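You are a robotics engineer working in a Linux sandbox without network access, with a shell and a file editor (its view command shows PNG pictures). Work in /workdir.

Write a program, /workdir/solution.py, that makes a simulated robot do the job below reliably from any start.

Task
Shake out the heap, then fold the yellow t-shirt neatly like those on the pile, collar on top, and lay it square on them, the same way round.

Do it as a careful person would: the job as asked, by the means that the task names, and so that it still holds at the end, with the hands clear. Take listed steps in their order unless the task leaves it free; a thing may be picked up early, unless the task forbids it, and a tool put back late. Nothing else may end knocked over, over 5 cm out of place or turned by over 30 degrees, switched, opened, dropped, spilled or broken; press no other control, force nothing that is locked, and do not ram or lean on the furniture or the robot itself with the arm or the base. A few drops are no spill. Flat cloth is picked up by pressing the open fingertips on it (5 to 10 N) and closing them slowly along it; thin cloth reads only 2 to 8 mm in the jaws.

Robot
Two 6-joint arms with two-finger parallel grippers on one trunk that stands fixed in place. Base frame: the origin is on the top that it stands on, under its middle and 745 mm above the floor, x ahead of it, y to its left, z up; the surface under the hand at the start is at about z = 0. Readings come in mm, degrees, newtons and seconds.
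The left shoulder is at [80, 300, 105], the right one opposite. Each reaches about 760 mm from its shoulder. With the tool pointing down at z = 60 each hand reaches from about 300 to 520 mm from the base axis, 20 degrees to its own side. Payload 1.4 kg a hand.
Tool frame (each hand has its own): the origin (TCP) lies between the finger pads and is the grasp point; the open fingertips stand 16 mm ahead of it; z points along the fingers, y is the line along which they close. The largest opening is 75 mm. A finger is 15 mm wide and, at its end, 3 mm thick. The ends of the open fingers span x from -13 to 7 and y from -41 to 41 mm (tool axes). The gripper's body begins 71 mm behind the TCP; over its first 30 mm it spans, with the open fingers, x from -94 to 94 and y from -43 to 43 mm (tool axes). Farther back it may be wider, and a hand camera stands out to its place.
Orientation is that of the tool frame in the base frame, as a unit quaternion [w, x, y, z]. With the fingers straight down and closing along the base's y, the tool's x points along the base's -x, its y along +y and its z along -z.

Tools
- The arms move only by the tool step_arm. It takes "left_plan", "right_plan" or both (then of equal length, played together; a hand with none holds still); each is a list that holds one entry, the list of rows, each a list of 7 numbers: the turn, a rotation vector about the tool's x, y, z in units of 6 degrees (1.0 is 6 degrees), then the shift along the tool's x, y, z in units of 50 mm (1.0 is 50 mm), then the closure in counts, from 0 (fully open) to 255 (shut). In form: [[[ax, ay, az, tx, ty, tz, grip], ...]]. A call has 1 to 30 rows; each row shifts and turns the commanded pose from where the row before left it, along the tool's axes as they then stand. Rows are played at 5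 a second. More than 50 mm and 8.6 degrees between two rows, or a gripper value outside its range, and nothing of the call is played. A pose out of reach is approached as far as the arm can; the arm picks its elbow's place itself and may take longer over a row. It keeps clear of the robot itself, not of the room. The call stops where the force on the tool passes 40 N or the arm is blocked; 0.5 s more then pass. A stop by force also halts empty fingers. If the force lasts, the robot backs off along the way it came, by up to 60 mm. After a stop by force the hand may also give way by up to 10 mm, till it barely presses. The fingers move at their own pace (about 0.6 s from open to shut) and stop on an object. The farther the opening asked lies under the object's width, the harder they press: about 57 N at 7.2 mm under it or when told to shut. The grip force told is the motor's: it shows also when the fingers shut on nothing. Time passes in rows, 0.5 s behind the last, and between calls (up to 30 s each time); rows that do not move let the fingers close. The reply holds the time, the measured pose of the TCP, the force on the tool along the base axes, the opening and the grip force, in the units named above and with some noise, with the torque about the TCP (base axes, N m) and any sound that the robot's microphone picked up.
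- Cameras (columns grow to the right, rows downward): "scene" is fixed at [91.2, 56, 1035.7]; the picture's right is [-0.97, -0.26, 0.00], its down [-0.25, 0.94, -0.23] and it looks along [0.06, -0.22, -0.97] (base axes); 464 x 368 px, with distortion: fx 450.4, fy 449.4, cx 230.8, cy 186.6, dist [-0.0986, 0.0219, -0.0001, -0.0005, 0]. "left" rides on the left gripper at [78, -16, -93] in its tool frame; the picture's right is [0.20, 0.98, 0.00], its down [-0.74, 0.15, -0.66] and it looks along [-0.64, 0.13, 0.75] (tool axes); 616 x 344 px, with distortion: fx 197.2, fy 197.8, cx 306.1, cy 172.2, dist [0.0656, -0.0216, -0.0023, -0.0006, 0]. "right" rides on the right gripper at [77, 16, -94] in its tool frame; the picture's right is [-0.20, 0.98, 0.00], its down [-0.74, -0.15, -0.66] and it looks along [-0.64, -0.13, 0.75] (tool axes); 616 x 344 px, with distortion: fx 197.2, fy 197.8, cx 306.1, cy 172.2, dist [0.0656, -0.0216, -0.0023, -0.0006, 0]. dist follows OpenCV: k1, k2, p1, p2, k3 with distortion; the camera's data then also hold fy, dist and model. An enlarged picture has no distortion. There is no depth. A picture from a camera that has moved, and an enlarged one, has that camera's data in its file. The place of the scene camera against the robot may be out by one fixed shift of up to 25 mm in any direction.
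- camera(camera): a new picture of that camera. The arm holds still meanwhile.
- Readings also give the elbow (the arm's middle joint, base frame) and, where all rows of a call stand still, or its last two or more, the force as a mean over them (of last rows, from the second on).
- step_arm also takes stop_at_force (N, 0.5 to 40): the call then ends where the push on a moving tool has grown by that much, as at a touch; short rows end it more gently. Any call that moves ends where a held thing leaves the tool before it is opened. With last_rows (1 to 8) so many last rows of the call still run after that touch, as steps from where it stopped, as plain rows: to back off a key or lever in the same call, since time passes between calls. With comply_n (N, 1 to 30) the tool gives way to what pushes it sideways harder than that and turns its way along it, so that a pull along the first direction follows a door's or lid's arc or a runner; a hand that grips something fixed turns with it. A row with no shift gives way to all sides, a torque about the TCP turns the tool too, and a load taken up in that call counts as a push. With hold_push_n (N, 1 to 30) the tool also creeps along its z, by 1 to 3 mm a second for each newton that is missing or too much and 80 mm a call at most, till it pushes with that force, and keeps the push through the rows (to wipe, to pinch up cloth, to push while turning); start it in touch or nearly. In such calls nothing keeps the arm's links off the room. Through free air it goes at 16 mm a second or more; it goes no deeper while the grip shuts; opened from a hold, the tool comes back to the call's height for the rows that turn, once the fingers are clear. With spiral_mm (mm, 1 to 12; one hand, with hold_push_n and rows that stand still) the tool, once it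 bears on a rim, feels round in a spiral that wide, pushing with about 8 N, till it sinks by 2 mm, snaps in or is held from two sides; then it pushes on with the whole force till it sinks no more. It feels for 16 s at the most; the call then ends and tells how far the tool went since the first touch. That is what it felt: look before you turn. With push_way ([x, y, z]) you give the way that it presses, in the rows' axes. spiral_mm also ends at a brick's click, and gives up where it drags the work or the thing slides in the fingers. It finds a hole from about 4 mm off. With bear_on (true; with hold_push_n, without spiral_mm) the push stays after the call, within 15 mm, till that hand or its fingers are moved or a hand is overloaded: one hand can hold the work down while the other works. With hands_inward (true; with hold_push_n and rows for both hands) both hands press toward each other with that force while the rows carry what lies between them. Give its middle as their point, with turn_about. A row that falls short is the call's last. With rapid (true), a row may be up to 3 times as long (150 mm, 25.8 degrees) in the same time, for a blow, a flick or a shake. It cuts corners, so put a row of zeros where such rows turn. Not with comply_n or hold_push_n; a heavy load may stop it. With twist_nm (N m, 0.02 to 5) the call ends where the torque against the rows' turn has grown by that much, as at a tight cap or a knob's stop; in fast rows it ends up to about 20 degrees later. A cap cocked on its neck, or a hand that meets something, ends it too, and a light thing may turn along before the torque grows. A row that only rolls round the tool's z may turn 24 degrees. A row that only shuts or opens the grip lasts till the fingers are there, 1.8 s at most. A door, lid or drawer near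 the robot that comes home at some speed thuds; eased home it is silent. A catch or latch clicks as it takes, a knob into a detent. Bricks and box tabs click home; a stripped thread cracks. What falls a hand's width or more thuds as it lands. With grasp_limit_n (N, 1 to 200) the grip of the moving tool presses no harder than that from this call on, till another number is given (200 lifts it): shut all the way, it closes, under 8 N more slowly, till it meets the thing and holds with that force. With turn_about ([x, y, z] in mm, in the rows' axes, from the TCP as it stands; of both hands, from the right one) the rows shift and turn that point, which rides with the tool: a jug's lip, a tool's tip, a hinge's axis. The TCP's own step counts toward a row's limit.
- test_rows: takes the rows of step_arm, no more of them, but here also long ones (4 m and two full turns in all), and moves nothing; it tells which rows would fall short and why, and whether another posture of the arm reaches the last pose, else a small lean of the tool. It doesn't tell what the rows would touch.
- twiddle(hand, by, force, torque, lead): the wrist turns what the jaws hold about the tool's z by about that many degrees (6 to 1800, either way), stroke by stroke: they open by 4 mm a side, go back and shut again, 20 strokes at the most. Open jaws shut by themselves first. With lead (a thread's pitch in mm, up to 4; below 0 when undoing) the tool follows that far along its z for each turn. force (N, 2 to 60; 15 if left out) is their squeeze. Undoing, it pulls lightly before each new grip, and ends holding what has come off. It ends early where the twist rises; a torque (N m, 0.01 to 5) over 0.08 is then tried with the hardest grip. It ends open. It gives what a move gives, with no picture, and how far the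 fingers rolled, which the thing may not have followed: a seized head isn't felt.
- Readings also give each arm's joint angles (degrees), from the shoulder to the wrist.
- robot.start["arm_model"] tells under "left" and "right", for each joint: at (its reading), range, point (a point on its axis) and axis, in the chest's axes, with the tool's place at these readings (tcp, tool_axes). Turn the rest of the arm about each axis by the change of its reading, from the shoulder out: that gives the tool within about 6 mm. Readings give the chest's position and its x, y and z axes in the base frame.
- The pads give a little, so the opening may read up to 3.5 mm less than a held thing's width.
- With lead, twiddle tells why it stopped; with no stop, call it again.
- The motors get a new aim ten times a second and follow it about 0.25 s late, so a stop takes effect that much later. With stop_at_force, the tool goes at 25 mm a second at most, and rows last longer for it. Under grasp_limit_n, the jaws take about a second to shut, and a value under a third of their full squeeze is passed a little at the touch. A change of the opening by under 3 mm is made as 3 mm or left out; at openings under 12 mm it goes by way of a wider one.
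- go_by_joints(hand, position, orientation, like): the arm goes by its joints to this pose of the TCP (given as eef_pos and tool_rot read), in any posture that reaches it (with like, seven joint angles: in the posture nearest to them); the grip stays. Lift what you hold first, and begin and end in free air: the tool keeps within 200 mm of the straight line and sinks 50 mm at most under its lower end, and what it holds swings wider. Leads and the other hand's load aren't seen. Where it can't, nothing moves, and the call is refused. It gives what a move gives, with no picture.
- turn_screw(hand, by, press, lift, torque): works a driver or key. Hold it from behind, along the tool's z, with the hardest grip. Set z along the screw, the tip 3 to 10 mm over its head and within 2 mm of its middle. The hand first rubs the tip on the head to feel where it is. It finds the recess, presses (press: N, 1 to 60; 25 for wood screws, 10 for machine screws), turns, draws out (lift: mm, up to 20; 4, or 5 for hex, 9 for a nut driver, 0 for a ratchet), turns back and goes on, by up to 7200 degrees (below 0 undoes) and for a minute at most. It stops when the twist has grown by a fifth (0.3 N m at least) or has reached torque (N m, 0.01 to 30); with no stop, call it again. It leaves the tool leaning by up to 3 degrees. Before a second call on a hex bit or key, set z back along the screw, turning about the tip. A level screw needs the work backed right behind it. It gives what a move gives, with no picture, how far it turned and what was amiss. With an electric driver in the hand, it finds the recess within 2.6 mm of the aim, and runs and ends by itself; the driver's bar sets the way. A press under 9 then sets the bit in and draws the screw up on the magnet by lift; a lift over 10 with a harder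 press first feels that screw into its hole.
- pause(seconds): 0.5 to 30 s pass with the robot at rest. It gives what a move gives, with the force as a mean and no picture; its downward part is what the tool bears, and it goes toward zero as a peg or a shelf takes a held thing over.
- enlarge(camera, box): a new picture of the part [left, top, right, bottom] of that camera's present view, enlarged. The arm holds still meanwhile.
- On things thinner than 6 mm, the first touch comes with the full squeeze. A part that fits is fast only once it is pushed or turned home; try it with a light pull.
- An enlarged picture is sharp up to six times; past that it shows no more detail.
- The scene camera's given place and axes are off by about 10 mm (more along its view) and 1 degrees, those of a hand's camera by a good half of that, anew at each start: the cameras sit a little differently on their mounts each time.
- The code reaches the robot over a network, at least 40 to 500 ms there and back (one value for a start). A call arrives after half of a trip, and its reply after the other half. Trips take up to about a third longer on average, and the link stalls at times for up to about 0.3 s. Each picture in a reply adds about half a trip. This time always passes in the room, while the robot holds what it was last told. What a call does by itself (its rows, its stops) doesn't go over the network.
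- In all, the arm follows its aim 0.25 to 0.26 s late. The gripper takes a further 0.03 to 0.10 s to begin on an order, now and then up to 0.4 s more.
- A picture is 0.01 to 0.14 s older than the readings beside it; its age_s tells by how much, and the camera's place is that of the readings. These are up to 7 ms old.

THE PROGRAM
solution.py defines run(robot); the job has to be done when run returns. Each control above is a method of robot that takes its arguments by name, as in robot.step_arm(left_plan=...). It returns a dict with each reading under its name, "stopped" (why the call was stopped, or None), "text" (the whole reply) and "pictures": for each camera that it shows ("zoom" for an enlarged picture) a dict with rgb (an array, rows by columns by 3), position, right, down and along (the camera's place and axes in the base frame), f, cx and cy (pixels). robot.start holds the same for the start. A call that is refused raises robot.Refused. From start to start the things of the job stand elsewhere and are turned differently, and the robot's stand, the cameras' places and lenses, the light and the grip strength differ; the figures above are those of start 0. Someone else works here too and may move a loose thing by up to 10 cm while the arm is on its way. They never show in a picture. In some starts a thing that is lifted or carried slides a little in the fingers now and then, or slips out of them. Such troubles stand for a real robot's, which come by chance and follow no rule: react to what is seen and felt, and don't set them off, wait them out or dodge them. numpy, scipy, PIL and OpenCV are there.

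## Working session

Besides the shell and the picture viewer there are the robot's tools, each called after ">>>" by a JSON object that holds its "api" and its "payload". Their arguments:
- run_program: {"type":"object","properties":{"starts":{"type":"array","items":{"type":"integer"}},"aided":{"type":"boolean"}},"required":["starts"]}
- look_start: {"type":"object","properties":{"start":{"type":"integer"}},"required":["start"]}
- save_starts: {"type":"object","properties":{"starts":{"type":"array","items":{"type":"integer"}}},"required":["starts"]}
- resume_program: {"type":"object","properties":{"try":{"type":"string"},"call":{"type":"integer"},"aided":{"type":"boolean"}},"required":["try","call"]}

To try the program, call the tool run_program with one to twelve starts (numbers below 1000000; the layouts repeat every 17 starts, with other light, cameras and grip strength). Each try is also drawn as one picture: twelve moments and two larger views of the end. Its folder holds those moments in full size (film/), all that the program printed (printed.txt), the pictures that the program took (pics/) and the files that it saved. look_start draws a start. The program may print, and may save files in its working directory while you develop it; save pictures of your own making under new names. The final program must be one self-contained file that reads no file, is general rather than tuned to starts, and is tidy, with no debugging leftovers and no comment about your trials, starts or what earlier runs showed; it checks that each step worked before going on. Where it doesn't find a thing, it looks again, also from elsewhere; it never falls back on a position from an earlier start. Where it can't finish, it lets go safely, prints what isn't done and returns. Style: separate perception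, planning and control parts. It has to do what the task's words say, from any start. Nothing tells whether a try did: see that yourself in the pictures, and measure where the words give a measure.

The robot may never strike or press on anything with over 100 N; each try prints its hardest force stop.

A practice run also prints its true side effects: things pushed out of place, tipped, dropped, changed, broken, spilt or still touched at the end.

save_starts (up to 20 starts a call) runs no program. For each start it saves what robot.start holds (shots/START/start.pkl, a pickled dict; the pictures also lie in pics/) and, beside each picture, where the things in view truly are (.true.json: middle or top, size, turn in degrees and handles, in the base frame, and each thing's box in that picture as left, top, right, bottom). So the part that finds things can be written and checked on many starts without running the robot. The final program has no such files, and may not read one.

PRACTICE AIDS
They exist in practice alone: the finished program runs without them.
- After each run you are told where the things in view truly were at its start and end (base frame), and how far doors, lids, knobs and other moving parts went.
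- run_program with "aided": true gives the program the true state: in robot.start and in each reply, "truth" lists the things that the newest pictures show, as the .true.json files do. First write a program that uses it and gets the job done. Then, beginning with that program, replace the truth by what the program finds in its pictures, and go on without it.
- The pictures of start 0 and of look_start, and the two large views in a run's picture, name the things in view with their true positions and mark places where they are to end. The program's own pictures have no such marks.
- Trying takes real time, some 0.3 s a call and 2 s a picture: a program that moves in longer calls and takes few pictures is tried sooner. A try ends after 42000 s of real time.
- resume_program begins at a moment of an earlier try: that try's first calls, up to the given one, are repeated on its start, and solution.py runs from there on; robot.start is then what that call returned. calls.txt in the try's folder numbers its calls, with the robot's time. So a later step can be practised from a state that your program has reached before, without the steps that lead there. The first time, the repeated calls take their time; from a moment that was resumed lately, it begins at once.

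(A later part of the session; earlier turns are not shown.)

```bash
cd /workdir; ls -la src tmp | head -120; wc -l src/*.py
```

```text
src:
total 132
drwxr-xr-x 3 agent agent  4096 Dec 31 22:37 .
drwxr-xr-x 8 agent agent  4096 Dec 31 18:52 ..
drwxr-xr-x 2 agent agent  4096 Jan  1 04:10 __pycache__
-rw-r--r-- 1 agent agent  1302 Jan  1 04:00 a_head.py
-rw-r--r-- 1 agent agent  7550 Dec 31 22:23 b_sight.py
-rw-r--r-- 1 agent agent 17876 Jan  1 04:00 c_reach.py
-rw-r--r-- 1 agent agent  2205 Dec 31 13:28 ctl0.py
-rw-r--r-- 1 agent agent  3892 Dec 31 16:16 d_calib.py
-rw-r--r-- 1 agent agent  4280 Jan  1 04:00 dev.py
-rw-r--r-- 1 agent agent  6007 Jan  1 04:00 e_arms.py
-rw-r--r-- 1 agent agent  8419 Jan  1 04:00 f_station.py
-rw-r--r-- 1 agent agent  3719 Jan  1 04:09 g_shirt.py
-rw-r--r-- 1 agent agent  9068 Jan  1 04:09 h_moves.py
-rw-r--r-- 1 agent agent 17608 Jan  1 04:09 i_plans.py
-rw-r--r-- 1 agent agent  5399 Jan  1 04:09 j_job.py
-rw-r--r-- 1 agent agent  1318 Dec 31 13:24 kin.py
-rw-r--r-- 1 agent agent  2829 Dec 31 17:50 x_ops.py

tmp:
total 9616
drwxr-xr-x 30 agent agent    4096 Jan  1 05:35 .
drwxr-xr-x  8 agent agent    4096 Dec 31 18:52 ..
drwxr-xr-x  2 agent agent    4096 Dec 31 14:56 __pycache__
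-rw-r--r--  1 agent agent 1652033 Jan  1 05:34 a.png
-rw-r--r--  1 agent agent 1733442 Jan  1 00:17 b.png
-rw-r--r--  1 agent agent 5673310 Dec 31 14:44 body.pkl
-rw-r--r--  1 agent agent    1213 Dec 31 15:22 c1.py
-rw-r--r--  1 agent agent     820 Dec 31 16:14 c10.py
-rw-r--r--  1 agent agent     945 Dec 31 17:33 c11.py
-rw-r--r--  1 agent agent    1320 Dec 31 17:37 c12.py
-rw-r--r--  1 agent agent     216 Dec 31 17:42 c13.py
-rw-r--r--  1 agent agent     550 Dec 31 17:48 c14.py
-rw-r--r--  1 agent agent     715 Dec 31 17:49 c15.py
-rw-r--r--  1 agent agent    1151 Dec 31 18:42 c16.py
-rw-r--r--  1 agent agent     310 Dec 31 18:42 c17.py
-rw-r--r--  1 agent agent    1464 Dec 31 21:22 c18.py
-rw-r--r--  1 agent agent     358 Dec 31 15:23 c2.py
-rw-r--r--  1 agent agent  384180 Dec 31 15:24 c3.pkl
-rw-r--r--  1 agent agent    3367 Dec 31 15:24 c3.py
-rw-r--r--  1 agent agent    1228 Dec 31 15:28 c4.py
-rw-r--r--  1 agent agent     696 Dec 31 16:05 c5.py
-rw-r--r--  1 agent agent    1051 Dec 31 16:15 c6.py
-rw-r--r--  1 agent agent     612 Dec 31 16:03 c7.py
-rw-r--r--  1 agent agent     560 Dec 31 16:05 c8.py
-rw-r--r--  1 agent agent     570 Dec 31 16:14 c9.py
-rw-r--r--  1 agent agent     468 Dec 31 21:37 d1.py
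-rw-r--r--  1 agent agent    1105 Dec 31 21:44 d2.py
-rw-r--r--  1 agent agent    1055 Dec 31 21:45 d3.py
-rw-r--r--  1 agent agent     557 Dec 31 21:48 d4.py
-rw-r--r--  1 agent agent     547 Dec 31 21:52 d5.py
-rw-r--r--  1 agent agent     389 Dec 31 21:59 d6.py
-rw-r--r--  1 agent agent    1007 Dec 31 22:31 d7.py
-rw-r--r--  1 agent agent     965 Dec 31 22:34 d8.py
-rw-r--r--  1 agent agent     756 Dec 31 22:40 d9.py
-rw-r--r--  1 agent agent    1275 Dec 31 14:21 dev_err.py
-rw-r--r--  1 agent agent     195 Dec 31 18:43 dry.sh
-rw-r--r--  1 agent agent     941 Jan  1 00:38 e1.py
-rw-r--r--  1 agent agent    1566 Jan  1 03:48 e10.py
-rw-r--r--  1 agent agent     822 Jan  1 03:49 e11.py
-rw-r--r--  1 agent agent     870 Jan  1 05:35 e12.py
-rw-r--r--  1 agent agent    1044 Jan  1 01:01 e2.py
-rw-r--r--  1 agent agent     727 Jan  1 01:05 e3.py
-rw-r--r--  1 agent agent     792 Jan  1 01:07 e4.py
-rw-r--r--  1 agent agent    2282 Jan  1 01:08 e5.py
-rw-r--r--  1 agent agent     611 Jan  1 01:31 e6.py
-rw-r--r--  1 agent agent     693 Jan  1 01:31 e7.py
-rw-r--r--  1 agent agent    1113 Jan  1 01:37 e8.py
-rw-r--r--  1 agent agent    1100 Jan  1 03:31 e9.py
-rw-r--r--  1 agent agent     290 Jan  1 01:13 ed.py
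-rw-r--r--  1 agent agent    2594 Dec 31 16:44 err.txt
drwxr-xr-x  2 agent agent    4096 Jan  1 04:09 f_start0
drwxr-xr-x  2 agent agent    4096 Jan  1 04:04 f_start1
drwxr-xr-x  2 agent agent    4096 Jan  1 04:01 f_start10
drwxr-xr-x  2 agent agent    4096 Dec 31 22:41 f_start11
drwxr-xr-x  2 agent agent    4096 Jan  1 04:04 f_start12
drwxr-xr-x  2 agent agent    4096 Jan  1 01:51 f_start13
drwxr-xr-x  2 agent agent    4096 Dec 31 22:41 f_start14
drwxr-xr-x  2 agent agent    4096 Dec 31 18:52 f_start15
drwxr-xr-x  2 agent agent    4096 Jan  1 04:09 f_start16
drwxr-xr-x  2 agent agent    4096 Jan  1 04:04 f_start2
drwxr-xr-x  2 agent agent    4096 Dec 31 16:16 f_start20
drwxr-xr-x  2 agent agent    4096 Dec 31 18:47 f_start21
drwxr-xr-x  2 agent agent    4096 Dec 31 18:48 f_start22
drwxr-xr-x  2 agent agent    4096 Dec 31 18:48 f_start23
drwxr-xr-x  2 agent agent    4096 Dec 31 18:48 f_start27
drwxr-xr-x  2 agent agent    4096 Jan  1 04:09 f_start3
drwxr-xr-x  2 agent agent    4096 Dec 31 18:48 f_start31
drwxr-xr-x  2 agent agent    4096 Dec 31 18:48 f_start33
drwxr-xr-x  2 agent agent    4096 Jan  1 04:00 f_start4
drwxr-xr-x  2 agent agent    4096 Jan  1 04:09 f_start5
drwxr-xr-x  2 agent agent    4096 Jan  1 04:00 f_start6
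drwxr-xr-x  2 agent agent    4096 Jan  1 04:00 f_start7
drwxr-xr-x  2 agent agent    4096 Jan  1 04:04 f_start8
drwxr-xr-x  2 agent agent    4096 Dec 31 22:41 f_start9
-rw-r--r--  1 agent agent    2386 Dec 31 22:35 fake.py
-rw-r--r--  1 agent agent     833 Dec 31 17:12 g.py
-rw-r--r--  1 agent agent     457 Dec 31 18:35 gaps.py
-rw-r--r--  1 agent agent    1273 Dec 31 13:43 geo.py
-rw-r--r--  1 agent agent    2901 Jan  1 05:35 hm.py
-rw-r--r--  1 agent agent     708 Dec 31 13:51 k.py
-rw-r--r--  1 agent agent     915 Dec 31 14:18 last.py
-rw-r--r--  1 agent agent    3325 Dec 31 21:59 lm.py
-rw-r--r--  1 agent agent     566 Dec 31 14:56 m.py
-rw-r--r--  1 agent agent    1680 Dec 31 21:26 maps.py
-rw-r--r--  1 agent agent     811 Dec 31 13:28 mont.py
-rw-r--r--  1 agent agent      80 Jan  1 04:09 o1.txt
-rw-r--r--  1 agent agent      48 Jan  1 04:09 o2.txt
drwxr-xr-x  2 agent agent    4096 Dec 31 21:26 old
-rw-r--r--  1 agent agent   12374 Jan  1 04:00 p1.py
-rw-r--r--  1 agent agent    1852 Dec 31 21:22 pin.py
-rw-r--r--  1 agent agent     859 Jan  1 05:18 pr.py
-rw-r--r--  1 agent agent    5255 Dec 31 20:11 sol013.py
drwxr-xr-x  3 agent agent    4096 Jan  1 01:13 src017
drwxr-xr-x  3 agent agent    4096 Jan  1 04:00 src018
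-rw-r--r--  1 agent agent     247 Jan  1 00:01 sum.sh
-rw-r--r--  1 agent agent    1023 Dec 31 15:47 why.py
   56 src/a_head.py
  155 src/b_sight.py
  320 src/c_reach.py
   41 src/ctl0.py
   71 src/d_calib.py
   73 src/dev.py
  113 src/e_arms.py
  153 src/f_station.py
   81 src/g_shirt.py
  160 src/h_moves.py
  326 src/i_plans.py
  111 src/j_job.py
   30 src/kin.py
   38 src/x_ops.py
 1728 total
```

```bash
cd /workdir; cat solution.py; cat src/a_head.py src/j_job.py
```

```text
import sys; sys.path.insert(0,'/workdir/src')
from j_job import *
from dev import *
@guarded
def run(robot):
    s=start_no(); J=Job(robot)
    def scene_probe(name):
        robot.show('p'+robot.stage,TableMap([J.station.scene()]).rgb)
    robot.scene_probe=scene_probe; dry(J)
    V['release'],V['depth']={0:('A',38),1:('B',38),2:('C',38),5:('A',30),8:('B',30),12:('C',30),3:('A',38),4:('B',38),6:('C',38),7:('A',30),10:('B',30),16:('C',30)}.get(s%17,('A',38))
    robot.note('variant',V)
    J.prepare(); g=J.cell.open_side; robot.keep('state',J.cell.offsets,J.station.correction)
    J.open_heap(); robot.probing=True; robot.stage='1'; fit=J.hang_by_hem()
    if fit<.45: return
    robot.stage='2'
    if J.cloth.flower is not None: J.fold_by_hanging(); robot.stage='3'; J.fold_side(g,(1,-1))
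    else: J.fold_side(g,[g]); robot.stage='3'; J.fold_side(-g,(1,-1))
    robot.probing=False
    for side in (g,-g): J.fold_side(side,(1,-1),'tuck')
    robot.probing=True; robot.stage='4'
    J.fold_across()
    home,fit=J.find_pile(); robot.note('home',home.place(FOLDED_MIDDLE),home.heading,fit,things(robot))
    pile=J.fetch_pile(home); robot.note(things(robot)); robot.stage='5'
    try: J.lay_on(pile); robot.note(things(robot))
    except NoWay as e: robot.note('NoWay',e)
    end,fit=J.return_pile(pile,home); robot.note('end',end.place(FOLDED_MIDDLE),end.heading,fit,things(robot))
"""Shake out a heaped t-shirt, fold it, and lay it on the pile of folded shirts.

Lengths are in mm and angles in degrees, in the robot's base frame.
"""
import contextlib
import itertools
import re
from typing import NamedTuple

import cv2
import numpy as np
from scipy import ndimage
from scipy.optimize import least_squares
from scipy.spatial.distance import cdist
from scipy.spatial.transform import Rotation

SIDE = {"left": 1.0, "right": -1.0}
OTHER = {"left": "right", "right": "left"}


class Setback(Exception):
    """A step did not have the effect that it should have had."""


class NoWay(Setback):
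    """A step was not begun, because the arms cannot make it."""


class Missed(Setback):
    """The fingers came up empty, and the cloth lies as before."""


class Bumped(Setback):
    """A move was stopped by force."""


def unit(v):
    v = np.asarray(v, float)
    return v / max(np.linalg.norm(v), 1e-9)


def direction(angle):
    return np.array([np.cos(np.radians(angle)), np.sin(np.radians(angle))])


def bearing(v):
    return float(np.degrees(np.arctan2(v[1], v[0])))


def wrap(angle, period=360.0):
    return (angle + period / 2) % period - period / 2


def turned(points, angle):
    c, s = direction(angle)
    return np.asarray(points, float) @ np.array([[c, s], [-s, c]])
from h_moves import *
# =============================================================================
# The job
# =============================================================================

PACKET_TOP = PILE_TOP + 14.0


class Job:
    def __init__(self, robot):
        self.station = Station(robot)
        self.handler = Handler(self.station)
        self.arms, self.cell = self.station.arms, self.station.cell
        self.cloth = self.frame = self.pile_place = self.pile_hand = None

    def prepare(self):
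        self.pile_hand, glimpsed = self.station.spot_pile()
        self.cell.open_side = SIDE[self.pile_hand]
        area, centre = pink_patch(self.station.view_from_above(self.pile_hand, glimpsed))
        self.pile_place = centre if area else glimpsed
        self.station.robot.note('pile at', glimpsed, area, centre)  # DEV
        self.station.calibrate(self.pile_place)

    def locate(self, name, points, guess, shift=80, turn=25):
        self.station.park()
        self.cloth = self.station.look()
        self.frame, fit = match(self.cloth, points, guess, shift, turn)
        self.station.robot.show(name, self.cloth.rgb, [], [self.cloth.outline, self.frame.place(points)])  # DEV
        self.station.robot.note('located', name, self.frame.origin, round(self.frame.heading, 1), round(fit, 2), self.cloth.area)  # DEV
        return fit

    def open_heap(self):
        self.station.park()
        self.cloth = self.station.look()
        self.handler.shake_out([outer_grips(self.cloth)], BY_CUFFS)
        return self.locate('cuff', pattern(end=295), Frame([480, 45 * self.cell.open_side], 180))

    def hang_by_hem(self, lay=BY_HEM):
        self.handler.shake_out([hem_grips(self.cloth, self.frame)], lay)
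        return self.locate('hem', pattern(), Frame([155, 0], lay.slant * self.cell.open_side))

    def fold_by_hanging(self, lay=BY_SIDE):
        side = self.cell.open_side
        hands = (self.pile_hand, OTHER[self.pile_hand])
        self.handler.shake_out([dict(zip(hands, fold_line_grips(self.cloth, self.frame, side, inset)))
                                for inset in (15, 24, 35, 50)], lay)
        return self.locate('sidehang', pattern([-side]), Frame([325, 228 * side], -90 * side))

    def carry(self, moves, pace=40.0):
        """Makes the moves at once if the arms can, else one after the other."""
        try:
            self.handler.carry(moves, pace)
        except NoWay:
            if len(moves) == 1:
                raise
            self.station.robot.note('one by one')  # DEV
            for move in moves:
                self.handler.carry([move], pace)

    def fold_side(self, side, folded, name='side'):
        moves = side_fold(self.cloth, self.frame, side)
        if moves:
            self.carry(moves)
            self.locate(name, pattern(folded), self.frame, 20, 5)

    def fold_across(self):
        drag = max(self.frame.place([[SHOULDER, SIDE_FOLD], [SHOULDER, -SIDE_FOLD]])[:, 0].max() - TABLE_DEPTH, 0)
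        expected = Frame(self.frame.place([-drag, 0]), self.frame.heading)

        def aim():
            cloth = self.station.look(); collar = FOLDED[FOLDED[:, 0] > 325]
            self.frame, fit = match(cloth, collar, expected, 50, 0)
            self.station.robot.show('aim', cloth.rgb, [], [cloth.outline, self.frame.place(collar)])  # DEV
            self.station.robot.note('aim', drag, fit, self.frame.place([SHOULDER, 0]) - expected.place([SHOULDER, 0]))  # DEV
            return (self.frame.place([SHOULDER, 0]) - expected.place([SHOULDER, 0])) * (fit > 0.6)

        self.handler.carry(cross_fold(self.cloth, self.frame, drag), 45.0, aim)
        return self.locate('half', FOLDED, expected, 50, 10)

    def find_pile(self, colour=pink, z=PILE_TOP):
        return find_pile(self.station.view_from_above(self.pile_hand, self.pile_place), colour, z)

    def fetch_pile(self, home):
        hand = self.pile_hand
        for goal in pile_places(self.cloth, self.frame, home):
            self.cell.pile = goal
            possible = any(carries(self.cell, self.arms.now, stacking(self.cloth, self.frame, goal), 45.0))
            self.cell.pile = None
            if possible:
                self.station.robot.note('goal', goal.place(FOLDED_MIDDLE), goal.heading)  # DEV
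                self.handler.slide(hand, sliding(self.cell, hand, home, goal, PILE_TOP))
                return self.look_at_pile('pile', pink, PILE_TOP, goal)[0]
        raise NoWay("there is no place where both hands reach the pile")

    def look_at_pile(self, name, colour, z, guess):
        self.station.stand_clear(self.pile_hand)
        top = self.station.look(colour, z - 4)
        frame, fit = match(top, FOLDED, guess, 40, 20)
        self.station.robot.show(name, top.rgb, [], [top.outline, frame.place(FOLDED)])  # DEV
        self.station.robot.note('located', name, frame.place(FOLDED_MIDDLE), round(frame.heading, 1), round(fit, 2), top.area)  # DEV
        return frame, fit

    def lay_on(self, pile):
        self.cell.pile = pile
        self.handler.carry(stacking(self.cloth, self.frame, pile), 45.0)
        return self.look_at_pile('laid', yellow, PACKET_TOP, pile)

    def return_pile(self, pile, home):
        self.cell.pile = None
        self.handler.slide(self.pile_hand, sliding(self.cell, self.pile_hand, pile, home, PACKET_TOP))
        return self.find_pile(yellow, PACKET_TOP)
```

```bash
cd /workdir; cat src/b_sight.py src/g_shirt.py src/d_calib.py
```

```text
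from a_head import *
# =============================================================================
# Perception: cameras and the map of the table
# =============================================================================


class View:
    """A picture with its camera, whose place is corrected by a turn and a shift."""

    def __init__(self, picture, turn=np.eye(3), shift=np.zeros(3)):
        self.rgb = np.ascontiguousarray(picture["rgb"])
        self.position = turn @ picture["position"] + shift
        self.axes = np.array([picture["right"], picture["down"], picture["along"]]) @ turn.T
        self.focal = np.array([picture["f"], picture.get("fy", picture["f"])])
        self.centre = np.array([picture["cx"], picture["cy"]])
        self.dist = np.array(picture.get("dist", np.zeros(5)), float)
        self.size = np.array(self.rgb.shape[1::-1])

    def pixels(self, points):
        """Where points show in the picture; those that the camera cannot see lie far outside it."""
        x, y, z = np.moveaxis((np.asarray(points) - self.position) @ self.axes.T, -1, 0)
        x, y = x / np.maximum(z, 1.0), y / np.maximum(z, 1.0)
        k1, k2, p1, p2, k3 = self.dist
        r2 = x * x + y * y
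        scale = 1 + r2 * (k1 + r2 * (k2 + r2 * k3))
        bent = np.stack([x * scale + 2 * p1 * x * y + p2 * (r2 + 2 * x * x),
                         y * scale + 2 * p2 * x * y + p1 * (r2 + 2 * y * y)], -1)
        return np.where(((r2 < 3.2) & (z > 1))[..., None], bent * self.focal + self.centre, -1000.0)

    def shows(self, points, margin=0.0):
        pixels = self.pixels(points)
        return ((pixels >= margin) & (pixels <= self.size - 1 - margin)).all(-1)

    def rays(self, pixels):
        flat = (np.asarray(pixels, float).reshape(-1, 1, 2) - self.centre) / self.focal
        flat = cv2.undistortPoints(flat, np.eye(3), self.dist).reshape(-1, 2)
        return flat @ self.axes[:2] + self.axes[2]

    def on_level(self, pixels, z=0.0):
        rays = self.rays(pixels)
        return self.position + rays * (z - self.position[2]) / np.minimum(rays[:, 2:], -1e-3)

    def sample(self, points, image=None):
        pixels = self.pixels(points).astype(np.float32)
        return cv2.remap(self.rgb if image is None else image, pixels, None, cv2.INTER_LINEAR,
                         borderMode=cv2.BORDER_REPLICATE)


def hue_mask(rgb, hues, saturation, value=45):
    h, s, v = np.moveaxis(cv2.cvtColor(rgb.astype(np.float32), cv2.COLOR_RGB2HSV), -1, 0)
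    return ((h - hues[0]) % 360 < (hues[1] - hues[0]) % 360) & (s > saturation) & (v > value)


def yellow(rgb):
    """The yellow cloth; the hue that parts it from wood follows the picture's colour cast."""
    plain = rgb[hue_mask(rgb, (38, 72), 0.47) & (rgb.max(-1) < 252)]
    hue = np.median(cv2.cvtColor(plain[None].astype(np.float32), cv2.COLOR_RGB2HSV)[0, :, 0]) if len(plain) else 47.0
    return hue_mask(rgb, (hue - 7, 80), 0.27)


def pink(rgb):
    red, green, blue = np.moveaxis(rgb / np.maximum(rgb.max(-1, keepdims=True), 1).astype(np.float32), -1, 0)
    return (red + blue - 2 * green > np.interp(rgb.max(-1), [60, 110, 250], [0.6, 0.2, 0.08])) & (blue > green - 0.02)


MAP_ORIGIN, MAP_SHAPE = np.array([-140.0, -900.0]), (840, 1800)


def map_points(z):
    x, y = np.indices(MAP_SHAPE, dtype=np.float32) + MAP_ORIGIN[:, None, None].astype(np.float32)
    return np.stack([x, y, np.full_like(x, z)], -1)


def lookup(image, points):
    """The values of a map of the table at these points."""
    cells = np.clip(np.round(np.asarray(points)[..., :2] - MAP_ORIGIN), 0, np.subtract(MAP_SHAPE, 1)).astype(int)
    return image[cells[..., 0], cells[..., 1]]


def disk(radius):
    return cv2.getStructuringElement(cv2.MORPH_ELLIPSE, (2 * radius + 1, 2 * radius + 1))


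def largest_patch(mask):
    labels, count = ndimage.label(mask)
    return labels == np.bincount(labels.ravel())[1:].argmax() + 1 if count else np.zeros(mask.shape, bool)


def depth_within(mask):
    return cv2.distanceTransform(mask.astype(np.uint8), cv2.DIST_L2, 5)


class TableMap:
    """The table from above, one cell a mm, put together from views; later views cover earlier ones."""

    def __init__(self, views, z=4.0):
        points = map_points(z)
        self.rgb, self.seen = np.zeros(MAP_SHAPE + (3,), np.uint8), np.zeros(MAP_SHAPE, bool)
        for view in views:
            rows, columns = np.nonzero(view.shows(points[::12, ::12], -12))
            if len(rows):
                part = np.s_[12 * rows.min():12 * rows.max() + 12, 12 * columns.min():12 * columns.max() + 12]
                shown = view.shows(points[part], 1)
                self.rgb[part][shown], self.seen[part][shown] = view.sample(points[part])[shown], True


class Patch:
    """The largest patch of a mask on the map: its outline, and how far inside it each cell lies."""

    def __init__(self, mask, seen, name):
        mask = largest_patch(cv2.morphologyEx((mask & seen).astype(np.uint8), cv2.MORPH_CLOSE, disk(2)))
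        if mask.sum() < 1500:
            raise Setback(f"the {name} is not in view")
        contour = max(cv2.findContours(mask.astype(np.uint8), cv2.RETR_EXTERNAL, cv2.CHAIN_APPROX_NONE)[0], key=len)
        self.mask = cv2.fillPoly(np.zeros(MAP_SHAPE, np.uint8), [contour], 1) > 0
        self.seen = depth_within(seen) > 4
        self.outline = contour[:, 0, ::-1] + MAP_ORIGIN
        self.area = float(self.mask.sum())
        self.centre = np.argwhere(self.mask).mean(0) + MAP_ORIGIN
        self.inside = depth_within(self.mask) - depth_within(~self.mask)

    def tips(self, radius):
        """Corners of the outline as (point, outward direction, share of their surroundings that is covered)."""
        around = np.argwhere(disk(radius))[::3] - radius
        covered = lookup(self.mask, self.outline[:, None] + around)
        share = ndimage.gaussian_filter1d(covered.mean(1), 2, mode="wrap")
        hidden = ndimage.maximum_filter1d(~lookup(self.seen, self.outline), radius, mode="wrap")
        sharpest = np.flatnonzero((share == ndimage.minimum_filter1d(share, 45, mode="wrap")) & (share < 0.44) & ~hidden)
        return [(self.outline[k], -unit(around[covered[k]].mean(0)), share[k]) for k in sorted(sharpest, key=share.item)]

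    def edge(self, point, outward, breadth=6.0, reach=60.0):
        """Where the outline lies farthest out near a point; the point itself if that is out of view."""
        along, across = turned(self.outline - point, -bearing(outward)).T
        near = np.flatnonzero((abs(along) < reach) & (abs(across) < breadth))
        if not len(near):
            return point
        found = self.outline[near[along[near] > along[near].max() - 3]].mean(0)
        return found if lookup(self.seen, found) else point


def without_specks(mask):
    return cv2.morphologyEx(mask.astype(np.uint8), cv2.MORPH_OPEN, disk(2)) > 0


class Cloth(Patch):
    """A shirt of the given colour on the map, and the middle of its flower print if that shows."""

    def __init__(self, table, colour=yellow):
        self.rgb = table.rgb  # DEV
        smooth = cv2.GaussianBlur(table.rgb, (0, 0), 1.0)
        fabric = without_specks(colour(smooth))
        petals = without_specks(hue_mask(smooth, (205, 265), 0.33, 60)) & (depth_within(~fabric) < 45)
        super().__init__(fabric | petals, table.seen, colour.__name__ + " shirt")
        petals = np.argwhere(largest_patch(without_specks(hue_mask(smooth, (200, 262), 0.2, 60)) & self.mask))
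        self.flower = petals.mean(0) + MAP_ORIGIN if len(petals) > 1500 else None
from b_sight import *
# =============================================================================
# Perception: the shirt's shape
# =============================================================================
# Points of a shirt are (u, v): u runs from the hem to the collar, v across from the middle.

LENGTH, HALF_WIDTH = 437.0, 159.0
HALF_OUTLINE = np.array([(0, HALF_WIDTH), (257, HALF_WIDTH), (255, 201), (333, 243), (392, 139), (426, 61), (LENGTH, 50),
                         (426, 28), (423, 0)])
FLOWER = np.array([299.0, 0.0])
SIDE_FOLD, CROSS_FOLD, SHOULDER, PILE_TOP = 94.0, 210.0, 420.0, 50.0
FOLDED_MIDDLE, FOLDED_SIZE = np.array([(CROSS_FOLD + LENGTH) / 2, 0.0]), np.array([LENGTH - CROSS_FOLD, 2 * SIDE_FOLD])


class Frame:
    """A place and a heading on the table."""

    def __init__(self, point, heading, local=(0.0, 0.0)):
        self.origin, self.heading = point - turned(local, heading), float(heading)

    def place(self, points):
        return self.origin + turned(points, self.heading)

    def local(self, points):
        return turned(np.asarray(points) - self.origin, -self.heading)

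    def way(self, local):
        return unit(turned(local, self.heading))


def pattern(sides=(), start=0.0, end=LENGTH):
    """Points round a shirt whose `sides` (1, -1) are folded in, and of which u = `start` to `end` is left."""
    mask = np.zeros((500, 460), np.uint8)
    cv2.fillPoly(mask, [(np.vstack([HALF_OUTLINE, HALF_OUTLINE[::-1] * [1, -1]]) + [10, 250]).astype(np.int32)], 1)
    mask[:, :int(start) + 10] = mask[:, int(end) + 11:] = 0
    for side in sides:
        mask[(np.arange(500) - 250) * side > SIDE_FOLD] = 0
    return cv2.findContours(mask, cv2.RETR_EXTERNAL, cv2.CHAIN_APPROX_NONE)[0][0][::8, 0] - [10.0, 250.0]


FOLDED = pattern((1, -1), CROSS_FOLD)


def match(patch, points, guess, shift=80, turn=25, pivot=None):
    """The frame near `guess` that lays a pattern's points on the outline, and the share of them that lie on it."""
    middle = points.mean(0) if pivot is None else pivot
    steps = np.arange(-shift, shift + 1, 10.0)
    places = guess.place(middle) + np.stack(np.meshgrid(steps, steps), -1).reshape(-1, 2)
    trials = []
    for heading in guess.heading + np.arange(-turn, turn + 1, 5.0):
        laid = places[:, None] + turned(points - middle, heading)
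        score = np.where(lookup(patch.seen, laid), np.exp(-(lookup(patch.inside, laid) / 12)**2), 0.5).mean(1)
        trials.append((score.max(), *places[score.argmax()], heading))

    def misses(values):
        cells = Frame(values[:2], values[2], middle).place(shown) - MAP_ORIGIN
        return ndimage.map_coordinates(patch.inside, cells.T, float, order=1, mode="nearest")

    values = np.array(max(trials)[1:])
    shown = points[lookup(patch.seen, Frame(values[:2], values[2], middle).place(points))]
    if len(shown) < len(points) / 4:
        return guess, 0.0
    values = least_squares(misses, values, loss="cauchy", f_scale=6.0, x_scale=[3.0, 3.0, 1.0]).x
    return Frame(values[:2], wrap(values[2]), middle), float((abs(misses(values)) < 10).mean())


def pink_patch(view, z=PILE_TOP):
    """The area and the middle of the pink patch, taken to lie at height z."""
    try:
        top = Cloth(TableMap([view], z), pink)
    except Setback:
        return 0.0, None
    return top.area, top.centre


def find_pile(view, colour=pink, z=PILE_TOP):
    """The frame of the top shirt on the pile, found by its print and its outline, and how well it fits."""
    top = Cloth(TableMap([view], z - 4), colour)
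    if top.flower is None:
        raise Setback("the print on the pile does not show")
    return match(top, FOLDED, Frame(top.flower, 0.0, FLOWER), 10, 180, FLOWER)
from b_sight import *
from c_reach import *
# =============================================================================
# Perception: calibration of the arms and the scene camera
# =============================================================================

SHUT_FINGERS = np.array([(x, side * y, z) for side in (-1, 1) for x, y, z in
                         ((7, 2.0, 16), (-5, 2.0, 16), (7, 10.0, -14), (-35, 3.0, -14))])


def find_fingertips(zoom, tcp, axes):
    """The pixel where the shut fingers end, found by their sharp outline near the expected place, or None."""
    expected = zoom.pixels(tcp + FINGERTIP * axes[:, 2])
    corners = zoom.pixels(tcp + SHUT_FINGERS @ axes.T) - expected
    hull = cv2.convexHull(corners.astype(np.float32), returnPoints=False).ravel()
    light = np.log(zoom.rgb.max(-1).astype(np.float32) + 10)
    slope = np.stack(np.gradient(cv2.GaussianBlur(light, (0, 0), 1.3) - cv2.GaussianBlur(light, (0, 0), 4.0))[::-1], -1)
    edges = []
    for ends in zip(hull, np.roll(hull, -1)):
        front, rear = sorted(ends, key=lambda k: -SHUT_FINGERS[k, 2])
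        edge = corners[rear] - corners[front]
        if SHUT_FINGERS[front, 2] > 0 and np.linalg.norm(edge) > 8:
            outward = turned(unit(edge), 90)
            outward *= np.sign(outward @ (corners[front] - corners.mean(0)))
            rise = np.pad(np.tanh(slope @ outward / 0.04), 250)
            lines = [250 + np.linspace(corners[front], corners[front] + turned(edge, swing), 12)[1:-1]
                     for swing in range(-9, 10, 3)]
            edges.append(np.max([np.mean([rise[v:v + zoom.size[1], u:u + zoom.size[0]] for u, v in line.round().astype(int)], 0)
                                 for line in lines], 0))
    score = np.mean(edges, 0) + np.min(edges, 0)
    distance = np.linalg.norm(np.stack(np.indices(score.shape)[::-1], -1) - expected, axis=-1)
    score[distance > 75 * zoom.focal[0] / np.linalg.norm(tcp - zoom.position)] = 0
    return np.array(np.unravel_index(score.argmax(), score.shape)[::-1], float) if score.max() > 1.05 else None


def camera_correction(view, values):
    turn = Rotation.from_rotvec(values[:3], degrees=True).as_matrix()
    return turn, view.position - turn @ view.position + values[3:]


def fit_calibration(scene, sightings, touches):
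    """Joint offsets and the scene camera's correction, from fingertips seen by it and from touches of the table."""

    def parts(values):
        return {"left": np.radians(values[:6]), "right": np.radians(values[6:12])}, camera_correction(scene, values[12:18])

    def misses(values):
        offsets, (turn, shift) = parts(values)
        found = []
        for hand, tool, ray in sightings:
            tcp, axes = offset_tool(hand, *tool, offsets[hand])
            found += list(np.cross(turn.T @ (tcp + FINGERTIP * axes[:, 2] - shift) - scene.position, unit(ray)) / 2.5)
        for hand, tool in touches:
            tcp, axes = offset_tool(hand, *tool, offsets[hand])
            found.append((tcp[2] + FINGERTIP * axes[2, 2] - np.hypot(5.5 * axes[2, 0], 2.5 * axes[2, 1])) / 0.8)
        return np.array(found)

    def residuals(values):
        offsets = parts(values)[0]
        usual = []
        for hand in SIDE:
            poses = np.array([pose([x, y * SIDE[hand]], 60.0, 0.0) for x, y in ((300, 300), (430, 200), (300, 0))])
            usual += list((offset_tool(hand, poses[:, :3], tool_axes(poses), offsets[hand])[0] - poses[:, :3]).ravel() / 12.0)
        found = misses(values)
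        tempered = np.sign(found) * 2 * np.sqrt(np.log1p(found**2 / 4))
        return np.r_[tempered if robust else found, usual, values[:12] / 3.0, values[12:15] / 1.0, values[15:] / 18.0]

    values = np.zeros(18)
    for robust in (False, True):
        values = least_squares(residuals, values, x_scale=[1.0] * 15 + [10.0] * 3).x
    return (*parts(values), misses(values))
```

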